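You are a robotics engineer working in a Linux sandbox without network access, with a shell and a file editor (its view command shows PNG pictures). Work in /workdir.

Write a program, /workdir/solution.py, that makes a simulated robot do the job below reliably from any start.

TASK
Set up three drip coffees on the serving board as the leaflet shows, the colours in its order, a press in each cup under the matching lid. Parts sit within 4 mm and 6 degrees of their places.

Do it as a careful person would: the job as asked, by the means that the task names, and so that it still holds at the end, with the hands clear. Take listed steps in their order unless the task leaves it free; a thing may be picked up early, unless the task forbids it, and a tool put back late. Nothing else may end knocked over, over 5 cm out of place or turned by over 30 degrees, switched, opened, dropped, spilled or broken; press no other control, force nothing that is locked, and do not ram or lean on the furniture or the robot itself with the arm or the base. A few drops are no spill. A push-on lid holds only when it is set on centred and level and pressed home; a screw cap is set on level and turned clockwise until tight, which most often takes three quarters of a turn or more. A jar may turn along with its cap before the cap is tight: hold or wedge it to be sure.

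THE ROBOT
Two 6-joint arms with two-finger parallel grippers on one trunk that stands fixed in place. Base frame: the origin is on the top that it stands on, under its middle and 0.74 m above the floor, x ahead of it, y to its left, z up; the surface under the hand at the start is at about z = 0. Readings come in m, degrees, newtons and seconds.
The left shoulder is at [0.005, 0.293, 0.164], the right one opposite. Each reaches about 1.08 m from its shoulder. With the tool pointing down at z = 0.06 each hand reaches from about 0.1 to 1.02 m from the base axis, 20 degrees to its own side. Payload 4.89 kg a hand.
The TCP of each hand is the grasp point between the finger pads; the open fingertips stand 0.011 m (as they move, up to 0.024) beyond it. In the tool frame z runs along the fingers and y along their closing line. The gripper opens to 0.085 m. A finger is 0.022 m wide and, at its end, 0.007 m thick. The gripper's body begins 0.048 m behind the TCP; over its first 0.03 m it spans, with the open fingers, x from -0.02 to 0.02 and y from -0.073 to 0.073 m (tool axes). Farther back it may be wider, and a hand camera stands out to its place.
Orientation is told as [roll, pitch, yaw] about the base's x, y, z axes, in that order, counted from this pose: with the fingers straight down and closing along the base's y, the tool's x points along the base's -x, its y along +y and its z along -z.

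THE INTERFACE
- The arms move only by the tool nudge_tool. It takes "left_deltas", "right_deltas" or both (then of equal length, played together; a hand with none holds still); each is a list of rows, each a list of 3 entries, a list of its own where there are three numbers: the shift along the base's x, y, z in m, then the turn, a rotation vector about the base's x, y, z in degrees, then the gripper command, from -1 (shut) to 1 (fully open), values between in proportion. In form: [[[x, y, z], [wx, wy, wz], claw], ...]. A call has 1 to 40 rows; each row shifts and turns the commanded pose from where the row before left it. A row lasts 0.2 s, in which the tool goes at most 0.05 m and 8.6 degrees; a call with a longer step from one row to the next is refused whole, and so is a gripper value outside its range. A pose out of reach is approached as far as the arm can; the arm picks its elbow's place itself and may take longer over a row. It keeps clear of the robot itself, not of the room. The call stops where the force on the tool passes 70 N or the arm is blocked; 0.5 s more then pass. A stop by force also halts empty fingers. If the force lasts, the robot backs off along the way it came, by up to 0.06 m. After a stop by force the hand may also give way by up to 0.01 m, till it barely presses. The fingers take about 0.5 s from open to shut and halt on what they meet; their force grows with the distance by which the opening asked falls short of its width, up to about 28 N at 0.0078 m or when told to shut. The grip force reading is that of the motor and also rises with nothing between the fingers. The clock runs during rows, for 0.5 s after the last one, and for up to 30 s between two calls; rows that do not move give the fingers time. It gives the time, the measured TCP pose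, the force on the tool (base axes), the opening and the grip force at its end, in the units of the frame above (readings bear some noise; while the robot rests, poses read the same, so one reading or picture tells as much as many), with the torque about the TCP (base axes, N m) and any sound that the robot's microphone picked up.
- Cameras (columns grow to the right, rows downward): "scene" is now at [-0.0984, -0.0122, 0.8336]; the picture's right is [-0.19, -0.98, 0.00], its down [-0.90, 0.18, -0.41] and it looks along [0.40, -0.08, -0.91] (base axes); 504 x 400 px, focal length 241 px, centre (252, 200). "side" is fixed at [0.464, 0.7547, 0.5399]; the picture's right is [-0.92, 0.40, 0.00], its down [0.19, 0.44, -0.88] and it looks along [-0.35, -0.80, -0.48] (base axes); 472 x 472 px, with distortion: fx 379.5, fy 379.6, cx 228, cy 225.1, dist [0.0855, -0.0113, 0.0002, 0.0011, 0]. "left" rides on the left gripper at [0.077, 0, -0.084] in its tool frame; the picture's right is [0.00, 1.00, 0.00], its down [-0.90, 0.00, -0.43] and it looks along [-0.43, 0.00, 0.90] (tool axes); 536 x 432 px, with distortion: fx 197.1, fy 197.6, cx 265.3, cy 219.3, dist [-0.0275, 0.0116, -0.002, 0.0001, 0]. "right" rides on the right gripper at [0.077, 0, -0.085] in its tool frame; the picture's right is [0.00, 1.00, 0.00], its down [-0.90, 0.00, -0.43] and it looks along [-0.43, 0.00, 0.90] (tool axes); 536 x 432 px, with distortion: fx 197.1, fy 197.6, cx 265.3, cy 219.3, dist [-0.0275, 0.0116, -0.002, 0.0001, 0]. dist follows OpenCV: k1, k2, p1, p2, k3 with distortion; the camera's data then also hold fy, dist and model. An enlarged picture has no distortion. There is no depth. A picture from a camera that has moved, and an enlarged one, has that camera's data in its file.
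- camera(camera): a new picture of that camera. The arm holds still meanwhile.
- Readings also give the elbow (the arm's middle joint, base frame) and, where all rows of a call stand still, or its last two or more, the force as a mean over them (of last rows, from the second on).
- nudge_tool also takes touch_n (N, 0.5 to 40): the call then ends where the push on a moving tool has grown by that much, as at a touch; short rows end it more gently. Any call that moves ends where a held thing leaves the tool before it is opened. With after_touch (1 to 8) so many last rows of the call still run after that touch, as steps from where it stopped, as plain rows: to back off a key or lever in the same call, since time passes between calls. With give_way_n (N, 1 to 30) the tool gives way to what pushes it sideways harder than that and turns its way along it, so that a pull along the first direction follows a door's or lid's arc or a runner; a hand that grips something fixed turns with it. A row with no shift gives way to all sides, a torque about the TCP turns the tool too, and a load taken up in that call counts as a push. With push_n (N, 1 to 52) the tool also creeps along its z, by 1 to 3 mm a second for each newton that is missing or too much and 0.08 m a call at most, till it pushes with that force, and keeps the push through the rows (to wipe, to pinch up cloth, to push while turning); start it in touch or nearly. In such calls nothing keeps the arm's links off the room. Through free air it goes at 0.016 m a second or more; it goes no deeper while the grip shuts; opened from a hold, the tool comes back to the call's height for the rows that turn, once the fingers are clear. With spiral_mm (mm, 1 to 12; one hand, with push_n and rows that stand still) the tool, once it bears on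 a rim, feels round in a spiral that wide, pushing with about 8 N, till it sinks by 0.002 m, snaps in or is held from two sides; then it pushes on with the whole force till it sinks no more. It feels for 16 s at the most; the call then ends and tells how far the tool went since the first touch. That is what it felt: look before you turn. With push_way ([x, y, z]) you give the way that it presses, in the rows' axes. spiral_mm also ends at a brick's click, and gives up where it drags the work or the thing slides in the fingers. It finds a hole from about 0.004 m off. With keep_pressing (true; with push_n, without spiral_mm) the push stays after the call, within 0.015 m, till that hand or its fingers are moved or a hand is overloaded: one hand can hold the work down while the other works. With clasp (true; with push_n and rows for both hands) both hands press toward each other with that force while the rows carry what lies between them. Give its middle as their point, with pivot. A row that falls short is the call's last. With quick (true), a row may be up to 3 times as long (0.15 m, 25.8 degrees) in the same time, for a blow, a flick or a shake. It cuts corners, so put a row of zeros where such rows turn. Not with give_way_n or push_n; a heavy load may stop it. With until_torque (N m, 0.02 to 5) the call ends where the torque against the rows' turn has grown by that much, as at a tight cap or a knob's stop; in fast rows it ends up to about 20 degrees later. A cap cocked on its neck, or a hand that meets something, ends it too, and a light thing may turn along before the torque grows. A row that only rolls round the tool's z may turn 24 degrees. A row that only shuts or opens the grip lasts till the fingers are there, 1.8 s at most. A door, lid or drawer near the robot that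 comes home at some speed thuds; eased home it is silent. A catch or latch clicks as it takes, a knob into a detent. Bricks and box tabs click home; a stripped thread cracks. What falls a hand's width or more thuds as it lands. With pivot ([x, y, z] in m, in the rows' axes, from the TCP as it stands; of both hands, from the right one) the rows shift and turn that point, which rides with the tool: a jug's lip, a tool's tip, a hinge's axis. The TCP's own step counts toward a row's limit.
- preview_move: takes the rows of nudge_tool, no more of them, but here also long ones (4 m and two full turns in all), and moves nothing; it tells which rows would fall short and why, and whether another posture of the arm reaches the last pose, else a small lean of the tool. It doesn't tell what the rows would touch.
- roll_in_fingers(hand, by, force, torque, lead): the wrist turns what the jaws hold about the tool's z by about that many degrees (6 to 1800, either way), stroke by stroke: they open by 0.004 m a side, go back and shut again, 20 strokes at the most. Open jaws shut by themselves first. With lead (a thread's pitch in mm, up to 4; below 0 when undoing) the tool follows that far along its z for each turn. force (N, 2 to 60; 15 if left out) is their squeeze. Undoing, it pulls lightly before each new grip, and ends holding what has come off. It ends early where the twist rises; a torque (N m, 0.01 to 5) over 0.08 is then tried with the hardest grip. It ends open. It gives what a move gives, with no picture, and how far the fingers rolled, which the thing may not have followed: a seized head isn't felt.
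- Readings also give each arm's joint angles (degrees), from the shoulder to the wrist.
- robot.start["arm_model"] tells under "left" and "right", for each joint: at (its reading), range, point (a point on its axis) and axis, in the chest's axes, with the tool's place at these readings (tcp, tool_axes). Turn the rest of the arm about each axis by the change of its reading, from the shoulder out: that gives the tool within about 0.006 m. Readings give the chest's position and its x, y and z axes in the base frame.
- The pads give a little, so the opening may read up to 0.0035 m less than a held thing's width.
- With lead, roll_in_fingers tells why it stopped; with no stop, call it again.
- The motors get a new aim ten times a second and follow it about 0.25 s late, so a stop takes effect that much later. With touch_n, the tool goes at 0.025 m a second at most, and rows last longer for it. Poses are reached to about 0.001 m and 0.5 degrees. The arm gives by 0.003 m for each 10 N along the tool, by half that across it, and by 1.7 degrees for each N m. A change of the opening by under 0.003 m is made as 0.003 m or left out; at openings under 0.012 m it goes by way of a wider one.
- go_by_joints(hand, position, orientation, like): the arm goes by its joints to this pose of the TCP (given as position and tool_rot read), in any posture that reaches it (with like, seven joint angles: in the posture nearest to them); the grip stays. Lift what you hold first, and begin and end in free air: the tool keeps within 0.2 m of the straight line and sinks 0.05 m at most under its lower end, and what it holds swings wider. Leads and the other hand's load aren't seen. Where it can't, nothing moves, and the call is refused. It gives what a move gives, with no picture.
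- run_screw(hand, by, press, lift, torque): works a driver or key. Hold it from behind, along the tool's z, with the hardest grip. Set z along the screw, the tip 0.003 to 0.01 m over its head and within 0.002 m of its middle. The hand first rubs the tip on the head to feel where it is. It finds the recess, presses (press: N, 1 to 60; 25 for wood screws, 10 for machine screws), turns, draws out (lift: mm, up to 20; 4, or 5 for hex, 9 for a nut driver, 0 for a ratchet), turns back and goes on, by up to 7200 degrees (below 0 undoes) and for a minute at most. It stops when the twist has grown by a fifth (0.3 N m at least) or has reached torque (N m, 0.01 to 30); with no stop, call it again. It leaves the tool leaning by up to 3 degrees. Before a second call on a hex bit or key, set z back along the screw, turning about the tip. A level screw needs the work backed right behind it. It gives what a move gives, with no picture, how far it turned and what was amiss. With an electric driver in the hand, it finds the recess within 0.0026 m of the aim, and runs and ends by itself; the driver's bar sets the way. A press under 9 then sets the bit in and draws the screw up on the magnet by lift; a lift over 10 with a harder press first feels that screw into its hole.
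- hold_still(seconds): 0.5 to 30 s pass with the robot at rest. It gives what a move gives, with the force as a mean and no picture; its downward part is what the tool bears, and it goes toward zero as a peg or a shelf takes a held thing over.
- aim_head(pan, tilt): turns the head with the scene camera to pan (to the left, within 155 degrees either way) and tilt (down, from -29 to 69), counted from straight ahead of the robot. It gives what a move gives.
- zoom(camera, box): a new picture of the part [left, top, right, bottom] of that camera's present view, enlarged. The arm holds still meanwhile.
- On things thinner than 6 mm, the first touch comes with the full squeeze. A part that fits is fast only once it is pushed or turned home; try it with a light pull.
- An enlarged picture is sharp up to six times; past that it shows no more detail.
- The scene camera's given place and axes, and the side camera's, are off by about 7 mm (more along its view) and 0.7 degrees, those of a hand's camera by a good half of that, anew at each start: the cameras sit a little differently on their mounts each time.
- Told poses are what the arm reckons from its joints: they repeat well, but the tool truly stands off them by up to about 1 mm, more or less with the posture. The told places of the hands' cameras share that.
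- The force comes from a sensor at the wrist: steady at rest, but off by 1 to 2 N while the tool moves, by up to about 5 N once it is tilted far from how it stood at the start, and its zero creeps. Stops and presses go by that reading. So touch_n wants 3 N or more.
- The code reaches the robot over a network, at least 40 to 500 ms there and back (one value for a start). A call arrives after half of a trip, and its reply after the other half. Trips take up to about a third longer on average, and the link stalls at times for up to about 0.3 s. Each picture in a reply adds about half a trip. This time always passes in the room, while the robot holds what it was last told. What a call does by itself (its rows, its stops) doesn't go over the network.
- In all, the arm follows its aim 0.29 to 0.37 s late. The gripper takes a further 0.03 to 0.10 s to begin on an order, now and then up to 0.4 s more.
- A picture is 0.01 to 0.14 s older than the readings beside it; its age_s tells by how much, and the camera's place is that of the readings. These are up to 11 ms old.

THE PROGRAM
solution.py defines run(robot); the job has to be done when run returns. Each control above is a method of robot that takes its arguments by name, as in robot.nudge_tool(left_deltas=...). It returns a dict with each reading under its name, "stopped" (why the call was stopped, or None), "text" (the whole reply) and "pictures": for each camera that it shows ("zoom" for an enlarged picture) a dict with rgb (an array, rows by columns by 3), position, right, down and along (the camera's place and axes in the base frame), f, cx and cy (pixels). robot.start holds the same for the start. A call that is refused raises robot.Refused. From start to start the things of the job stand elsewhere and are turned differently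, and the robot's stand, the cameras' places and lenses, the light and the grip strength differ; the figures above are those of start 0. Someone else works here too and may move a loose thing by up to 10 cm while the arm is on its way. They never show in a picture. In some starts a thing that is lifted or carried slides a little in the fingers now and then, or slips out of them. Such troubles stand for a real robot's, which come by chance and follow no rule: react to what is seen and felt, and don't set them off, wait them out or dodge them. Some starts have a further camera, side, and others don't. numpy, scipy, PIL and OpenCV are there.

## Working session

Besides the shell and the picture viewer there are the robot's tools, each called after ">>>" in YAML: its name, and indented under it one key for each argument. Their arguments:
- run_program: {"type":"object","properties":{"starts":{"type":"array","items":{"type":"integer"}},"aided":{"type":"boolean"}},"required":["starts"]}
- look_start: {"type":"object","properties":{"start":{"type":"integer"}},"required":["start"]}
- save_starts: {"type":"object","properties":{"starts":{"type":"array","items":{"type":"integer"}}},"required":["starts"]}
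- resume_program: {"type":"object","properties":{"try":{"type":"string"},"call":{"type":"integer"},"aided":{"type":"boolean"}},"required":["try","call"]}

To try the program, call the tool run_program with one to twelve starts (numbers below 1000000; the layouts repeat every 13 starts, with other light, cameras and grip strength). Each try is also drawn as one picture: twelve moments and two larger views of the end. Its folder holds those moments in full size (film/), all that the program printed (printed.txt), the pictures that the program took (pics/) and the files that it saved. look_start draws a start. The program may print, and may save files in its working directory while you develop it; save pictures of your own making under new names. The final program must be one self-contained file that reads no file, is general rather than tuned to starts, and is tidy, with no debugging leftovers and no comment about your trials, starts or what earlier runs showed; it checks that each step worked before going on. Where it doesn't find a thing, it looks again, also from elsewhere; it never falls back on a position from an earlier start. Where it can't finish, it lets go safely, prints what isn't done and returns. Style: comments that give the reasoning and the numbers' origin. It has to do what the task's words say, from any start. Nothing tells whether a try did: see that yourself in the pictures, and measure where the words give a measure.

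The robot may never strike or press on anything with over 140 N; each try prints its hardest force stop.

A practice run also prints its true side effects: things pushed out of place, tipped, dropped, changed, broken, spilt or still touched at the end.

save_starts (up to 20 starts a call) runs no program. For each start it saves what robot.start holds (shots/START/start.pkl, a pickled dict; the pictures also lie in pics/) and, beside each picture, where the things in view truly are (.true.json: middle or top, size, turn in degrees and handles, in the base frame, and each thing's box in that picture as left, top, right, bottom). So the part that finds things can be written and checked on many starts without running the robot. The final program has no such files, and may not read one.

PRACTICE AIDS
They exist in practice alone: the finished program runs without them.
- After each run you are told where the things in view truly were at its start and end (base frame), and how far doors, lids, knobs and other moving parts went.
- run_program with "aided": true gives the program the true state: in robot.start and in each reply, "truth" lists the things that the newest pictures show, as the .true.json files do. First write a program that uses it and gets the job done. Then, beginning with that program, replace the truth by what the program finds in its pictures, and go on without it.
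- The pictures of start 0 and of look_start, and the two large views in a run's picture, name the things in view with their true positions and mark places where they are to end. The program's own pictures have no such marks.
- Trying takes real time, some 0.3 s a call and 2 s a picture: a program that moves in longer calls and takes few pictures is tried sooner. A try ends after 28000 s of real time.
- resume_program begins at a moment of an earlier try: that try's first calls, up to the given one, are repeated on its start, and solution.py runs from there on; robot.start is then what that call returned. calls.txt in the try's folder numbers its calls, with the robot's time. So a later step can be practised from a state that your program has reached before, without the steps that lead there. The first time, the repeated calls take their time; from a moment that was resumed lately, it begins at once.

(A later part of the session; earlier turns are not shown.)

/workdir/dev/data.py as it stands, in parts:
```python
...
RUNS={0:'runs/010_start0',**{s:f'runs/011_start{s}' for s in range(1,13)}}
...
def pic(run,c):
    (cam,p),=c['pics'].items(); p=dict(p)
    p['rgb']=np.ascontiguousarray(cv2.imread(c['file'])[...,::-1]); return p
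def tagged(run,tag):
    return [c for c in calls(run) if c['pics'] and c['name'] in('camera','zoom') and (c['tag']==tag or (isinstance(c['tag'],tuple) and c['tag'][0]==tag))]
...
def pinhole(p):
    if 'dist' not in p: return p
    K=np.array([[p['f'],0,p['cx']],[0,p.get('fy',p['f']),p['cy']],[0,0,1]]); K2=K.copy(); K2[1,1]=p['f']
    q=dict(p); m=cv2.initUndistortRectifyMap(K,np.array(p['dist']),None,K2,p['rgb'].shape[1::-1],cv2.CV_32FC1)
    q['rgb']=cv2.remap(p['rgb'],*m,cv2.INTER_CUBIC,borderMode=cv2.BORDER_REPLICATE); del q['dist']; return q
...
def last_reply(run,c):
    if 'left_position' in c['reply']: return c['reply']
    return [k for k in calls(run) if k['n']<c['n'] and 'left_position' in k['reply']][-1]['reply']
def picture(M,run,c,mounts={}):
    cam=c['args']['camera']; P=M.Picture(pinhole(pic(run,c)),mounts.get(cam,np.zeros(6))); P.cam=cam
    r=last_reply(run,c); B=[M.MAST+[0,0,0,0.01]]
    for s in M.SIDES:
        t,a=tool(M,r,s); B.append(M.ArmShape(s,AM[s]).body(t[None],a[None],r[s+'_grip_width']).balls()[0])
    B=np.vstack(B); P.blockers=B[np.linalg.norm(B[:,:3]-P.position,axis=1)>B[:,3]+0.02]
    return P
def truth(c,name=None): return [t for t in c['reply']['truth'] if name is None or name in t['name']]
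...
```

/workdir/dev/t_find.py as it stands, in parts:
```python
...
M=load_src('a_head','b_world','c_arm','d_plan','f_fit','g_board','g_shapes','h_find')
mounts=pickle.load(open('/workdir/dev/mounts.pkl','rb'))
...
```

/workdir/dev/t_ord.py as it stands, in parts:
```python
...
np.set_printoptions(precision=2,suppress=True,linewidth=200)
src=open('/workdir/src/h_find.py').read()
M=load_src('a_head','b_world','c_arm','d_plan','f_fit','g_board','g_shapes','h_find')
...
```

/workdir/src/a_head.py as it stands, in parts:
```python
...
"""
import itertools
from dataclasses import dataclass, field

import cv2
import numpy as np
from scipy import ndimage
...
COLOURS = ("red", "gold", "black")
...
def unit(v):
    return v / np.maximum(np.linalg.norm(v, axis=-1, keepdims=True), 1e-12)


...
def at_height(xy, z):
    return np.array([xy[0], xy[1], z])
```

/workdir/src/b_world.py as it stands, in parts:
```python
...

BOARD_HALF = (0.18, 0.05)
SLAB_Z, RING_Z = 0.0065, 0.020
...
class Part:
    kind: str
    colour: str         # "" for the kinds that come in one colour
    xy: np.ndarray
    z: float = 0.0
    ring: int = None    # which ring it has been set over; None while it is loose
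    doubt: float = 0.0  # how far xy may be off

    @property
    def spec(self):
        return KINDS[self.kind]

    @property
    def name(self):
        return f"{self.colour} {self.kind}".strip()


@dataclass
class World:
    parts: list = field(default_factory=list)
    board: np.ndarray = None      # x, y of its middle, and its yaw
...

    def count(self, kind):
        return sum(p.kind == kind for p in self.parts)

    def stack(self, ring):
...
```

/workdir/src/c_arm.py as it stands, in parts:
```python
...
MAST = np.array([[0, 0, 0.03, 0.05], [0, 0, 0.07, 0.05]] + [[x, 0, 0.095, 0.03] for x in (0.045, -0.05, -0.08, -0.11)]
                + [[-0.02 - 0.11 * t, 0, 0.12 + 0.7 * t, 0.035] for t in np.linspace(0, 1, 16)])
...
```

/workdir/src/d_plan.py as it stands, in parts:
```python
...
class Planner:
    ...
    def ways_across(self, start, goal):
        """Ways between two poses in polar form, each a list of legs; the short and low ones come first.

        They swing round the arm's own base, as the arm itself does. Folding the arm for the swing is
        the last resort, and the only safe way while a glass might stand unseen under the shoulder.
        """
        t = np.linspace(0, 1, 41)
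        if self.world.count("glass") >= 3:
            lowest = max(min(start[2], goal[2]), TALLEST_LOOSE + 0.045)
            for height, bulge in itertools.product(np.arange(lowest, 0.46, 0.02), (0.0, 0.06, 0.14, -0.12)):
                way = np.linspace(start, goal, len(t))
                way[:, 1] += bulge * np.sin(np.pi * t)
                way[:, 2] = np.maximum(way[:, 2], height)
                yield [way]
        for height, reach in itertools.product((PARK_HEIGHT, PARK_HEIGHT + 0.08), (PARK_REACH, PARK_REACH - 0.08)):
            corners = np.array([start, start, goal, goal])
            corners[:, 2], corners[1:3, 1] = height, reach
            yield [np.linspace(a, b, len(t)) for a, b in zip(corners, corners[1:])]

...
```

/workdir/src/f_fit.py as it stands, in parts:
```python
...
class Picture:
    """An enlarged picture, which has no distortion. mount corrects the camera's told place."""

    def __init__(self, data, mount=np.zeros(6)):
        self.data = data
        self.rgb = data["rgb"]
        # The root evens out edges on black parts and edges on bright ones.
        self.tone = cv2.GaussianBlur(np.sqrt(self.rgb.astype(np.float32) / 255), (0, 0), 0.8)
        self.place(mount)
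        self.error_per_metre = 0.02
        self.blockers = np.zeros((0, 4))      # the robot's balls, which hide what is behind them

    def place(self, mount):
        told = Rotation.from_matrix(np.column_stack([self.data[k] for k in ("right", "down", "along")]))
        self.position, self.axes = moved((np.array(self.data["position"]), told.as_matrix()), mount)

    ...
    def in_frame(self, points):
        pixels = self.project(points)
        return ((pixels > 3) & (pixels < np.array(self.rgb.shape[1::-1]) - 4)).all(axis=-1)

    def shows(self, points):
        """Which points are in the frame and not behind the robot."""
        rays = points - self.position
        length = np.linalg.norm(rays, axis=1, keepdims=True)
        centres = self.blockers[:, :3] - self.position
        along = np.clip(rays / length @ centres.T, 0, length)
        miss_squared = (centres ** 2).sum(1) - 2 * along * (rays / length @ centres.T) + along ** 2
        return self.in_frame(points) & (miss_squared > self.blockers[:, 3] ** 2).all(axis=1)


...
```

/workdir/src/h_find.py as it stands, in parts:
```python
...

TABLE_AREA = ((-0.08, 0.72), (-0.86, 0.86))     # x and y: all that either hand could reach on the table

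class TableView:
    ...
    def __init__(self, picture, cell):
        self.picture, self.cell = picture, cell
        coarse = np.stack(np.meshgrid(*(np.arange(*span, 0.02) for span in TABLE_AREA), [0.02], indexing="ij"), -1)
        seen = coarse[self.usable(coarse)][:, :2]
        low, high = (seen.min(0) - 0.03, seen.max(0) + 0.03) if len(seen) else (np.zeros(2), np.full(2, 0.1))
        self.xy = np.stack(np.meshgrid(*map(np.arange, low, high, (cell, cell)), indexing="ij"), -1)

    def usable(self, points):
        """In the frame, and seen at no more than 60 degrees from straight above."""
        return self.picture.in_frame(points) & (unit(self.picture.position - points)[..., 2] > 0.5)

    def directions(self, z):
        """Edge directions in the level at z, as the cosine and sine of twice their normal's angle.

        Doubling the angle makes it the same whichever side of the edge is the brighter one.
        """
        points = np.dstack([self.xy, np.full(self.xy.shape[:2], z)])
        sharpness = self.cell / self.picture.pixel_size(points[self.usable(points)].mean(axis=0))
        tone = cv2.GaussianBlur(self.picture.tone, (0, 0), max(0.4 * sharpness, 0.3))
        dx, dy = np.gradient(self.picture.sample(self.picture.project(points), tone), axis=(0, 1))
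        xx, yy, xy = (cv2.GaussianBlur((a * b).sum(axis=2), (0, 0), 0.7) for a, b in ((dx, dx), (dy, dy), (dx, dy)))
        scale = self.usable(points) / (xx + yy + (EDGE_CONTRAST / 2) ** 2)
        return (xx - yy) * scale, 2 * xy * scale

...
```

```bash
cd /workdir && python - <<'E'
def sub(f,a,b):
    s=open(f).read(); assert s.count(a)==1,(f,a,s.count(a)); open(f,'w').write(s.replace(a,b))
sub('src/a_head.py','import itertools\nfrom dataclasses import dataclass, field\n','import itertools\nfrom collections import Counter\nfrom dataclasses import dataclass, field\nfrom functools import cached_property\n')
sub('src/b_world.py','''BOARD_HALF = (0.18''','''THE_SET = Counter({"glass": 3, "press": 3, "pot": 1, **{f"{c} {kind}": 1 for c in COLOURS for kind in ("cup", "lid")}})

BOARD_HALF = (0.18''')
sub('src/b_world.py','''    doubt: float = 0.0  # how far xy may be off
''','''    doubt: float = 0.0  # how far xy may be off
    seen: bool = True   # False for a part that went home by touch but does not show there
''')
sub('src/b_world.py','''        return f"{self.colour} {self.kind}".strip()
''','''        return f"{self.colour} {self.kind}".strip()

    @property
    def foot(self):
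        return at_height(self.xy, self.z)
''')
sub('src/b_world.py','''    def count(self, kind):
        return sum(p.kind == kind for p in self.parts)
''','''    def names(self):
        return Counter(p.name for p in self.parts if p.seen)

    def missing(self):
        return THE_SET - self.names()
''')
sub('src/d_plan.py','self.world.count("glass") >= 3','"glass" not in self.world.missing()')
sub('src/f_fit.py','''    def __init__(self, data, mount=np.zeros(6)):
        self.data = data
        self.rgb = data["rgb"]
        # The root evens out edges on black parts and edges on bright ones.
        self.tone = cv2.GaussianBlur(np.sqrt(self.rgb.astype(np.float32) / 255), (0, 0), 0.8)
        self.place(mount)
        self.error_per_metre = 0.02
        self.blockers = np.zeros((0, 4))      # the robot's balls, which hide what is behind them
''','''    def __init__(self, data, mount, error_per_metre, robot_balls):
        self.data, self.rgb, self.error_per_metre = data, data["rgb"], error_per_metre
        self.place(mount)
        # The robot hides what is behind it, save for the balls that stand for the camera itself.
        apart = np.linalg.norm(robot_balls[:, :3] - self.position, axis=1)
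        self.blockers = robot_balls[apart > robot_balls[:, 3] + 0.02]

    @cached_property
    def tone(self):
        """The root evens out edges on black parts and edges on bright ones."""
        return cv2.GaussianBlur(np.sqrt(self.rgb.astype(np.float32) / 255), (0, 0), 0.8)
''')
sub('src/f_fit.py','''    def shows(self, points):''','''    def looks_down_on(self, points):
        """In the frame, and seen at no more than 60 degrees from straight above."""
        return self.in_frame(points) & (unit(self.position - points)[..., 2] > 0.5)

    def shows(self, points):''')
s=open('src/h_find.py').read()
a=s.index('    def usable('); b=s.index('    def directions(')
s=(s[:a]+s[b:]).replace('self.usable(','self.picture.looks_down_on(').replace('((-0.08, 0.72), (-0.86, 0.86))     # x and y: all that either hand could reach on the table','((-0.08, 0.68), (-0.78, 0.78))     # its extent in x and y, as far as the hands can work on it')
open('src/h_find.py','w').write(s)
sub('dev/data.py','''    cam=c['args']['camera']; P=M.Picture(pinhole(pic(run,c)),mounts.get(cam,np.zeros(6))); P.cam=cam
    r=last_reply(run,c); B=[M.MAST+[0,0,0,0.01]]''','''    cam=c['args']['camera']
    r=last_reply(run,c); B=[M.MAST[M.MAST[:,2]<0.35]]''')
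sub('dev/data.py','''    B=np.vstack(B); P.blockers=B[np.linalg.norm(B[:,:3]-P.position,axis=1)>B[:,3]+0.02]
''','''    P=M.Picture(pinhole(pic(run,c)),mounts.get(cam,np.zeros(6)),0.02,np.vstack(B)); P.cam=cam
''')
E
python - <<'E'
import sys; sys.path.insert(0,'/workdir/dev')
from data import *
for c in tagged(RUNS[1],'tile'): print(c['args'],pic(RUNS[1],c)['rgb'].shape,c['reply']['text'])
E
cat dev/t_find.py
```

```text
{'camera': 'scene', 'box': [293, 205, 454, 302]} (400, 504, 3) 3.13 times; it has an f, cx and cy of its own
{'camera': 'scene', 'box': [174, 205, 329, 302]} (400, 504, 3) 3.25 times; it has an f, cx and cy of its own
{'camera': 'scene', 'box': [49, 205, 210, 302]} (400, 504, 3) 3.13 times; it has an f, cx and cy of its own
{'camera': 'scene', 'box': [287, 153, 422, 228]} (400, 504, 3) 3.73 times; it has an f, cx and cy of its own
{'camera': 'scene', 'box': [186, 153, 317, 228]} (400, 504, 3) 3.85 times; it has an f, cx and cy of its own
{'camera': 'scene', 'box': [80, 153, 215, 228]} (400, 504, 3) 3.73 times; it has an f, cx and cy of its own
import sys,time; sys.path.insert(0,'/workdir/dev')
from data import *
from layouts import things,world_of
from multiprocessing import Pool
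cv2.setNumThreads(1); np.set_printoptions(precision=3,suppress=True,linewidth=200)
M=load_src('a_head','b_world','c_arm','d_plan','f_fit','g_board','g_shapes','h_find')
mounts=pickle.load(open('/workdir/dev/mounts.pkl','rb'))
def work(s):
    r=RUNS[s]; out=[]; C=tagged(r,'tile')+tagged(r,'calib')+tagged(r,'hover')+tagged(r,'near')[::2]; w0=world_of(M,things(s)); ok=0
    for c in C:
        P=picture(M,r,c,mounts.get(s,{})); tol=0.035 if P.cam=='scene' else 0.025; T=[t for t in truth(c) if kc(t)[0]]
        w=M.World([M.Part(*kc(t),foot(t)[:2],foot(t)[2],0) for t in T if foot(t)[2]>0.003],w0.board,w0.leaflet)
        allw=M.World([M.Part(*kc(t),foot(t)[:2],foot(t)[2]) for t in T])
        F=M.find_parts(P,w)
        for p in F:
            t=nearest(c,p.name,M.at_height(p.xy,0))
            if t is None or np.linalg.norm(foot(t)[:2]-p.xy)>tol: out.append(f'FALSE {s} {c["n"]} {P.cam} {p.name} {p.xy} near '+nm(min(T,key=lambda t:np.linalg.norm(foot(t)[:2]-p.xy))))
            else: ok+=1
        for t,q in zip(T,allw.parts):
            if foot(t)[2]<0.003 and t['tilt']<3 and not any(p.name==nm(t) and np.linalg.norm(foot(t)[:2]-p.xy)<tol for p in F):
                o=M.SHAPES[kc(t)[0]].outline(P.position-foot(t))[:,:3]+foot(t)
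                if (P.shows(o)&~allw.covers(o,P.position,[q])).mean()>0.9 and M.unit(P.position-foot(t))[2]>0.6:
                    f=M.fit_outline(P,M.SHAPES[q.kind].outline,M.upright(foot(t)),(tol,tol,0,0,0,0))
                    out.append(f'miss {s} {c["n"]} {P.cam} {nm(t)} px {P.pixel_size(foot(t))*1000:.1f} cos {M.unit(P.position-foot(t))[2]:.2f} sup {f.support:.2f} {M.colour_of(P,q.kind,f.pose)!r}')
    return out,ok
with Pool(2) as p: R=p.map(work,[s for s in RUNS if s!=6],1)
print(sum(r[1] for r in R)); print('\n'.join(sorted(sum([r[0] for r in R],[]))))
```

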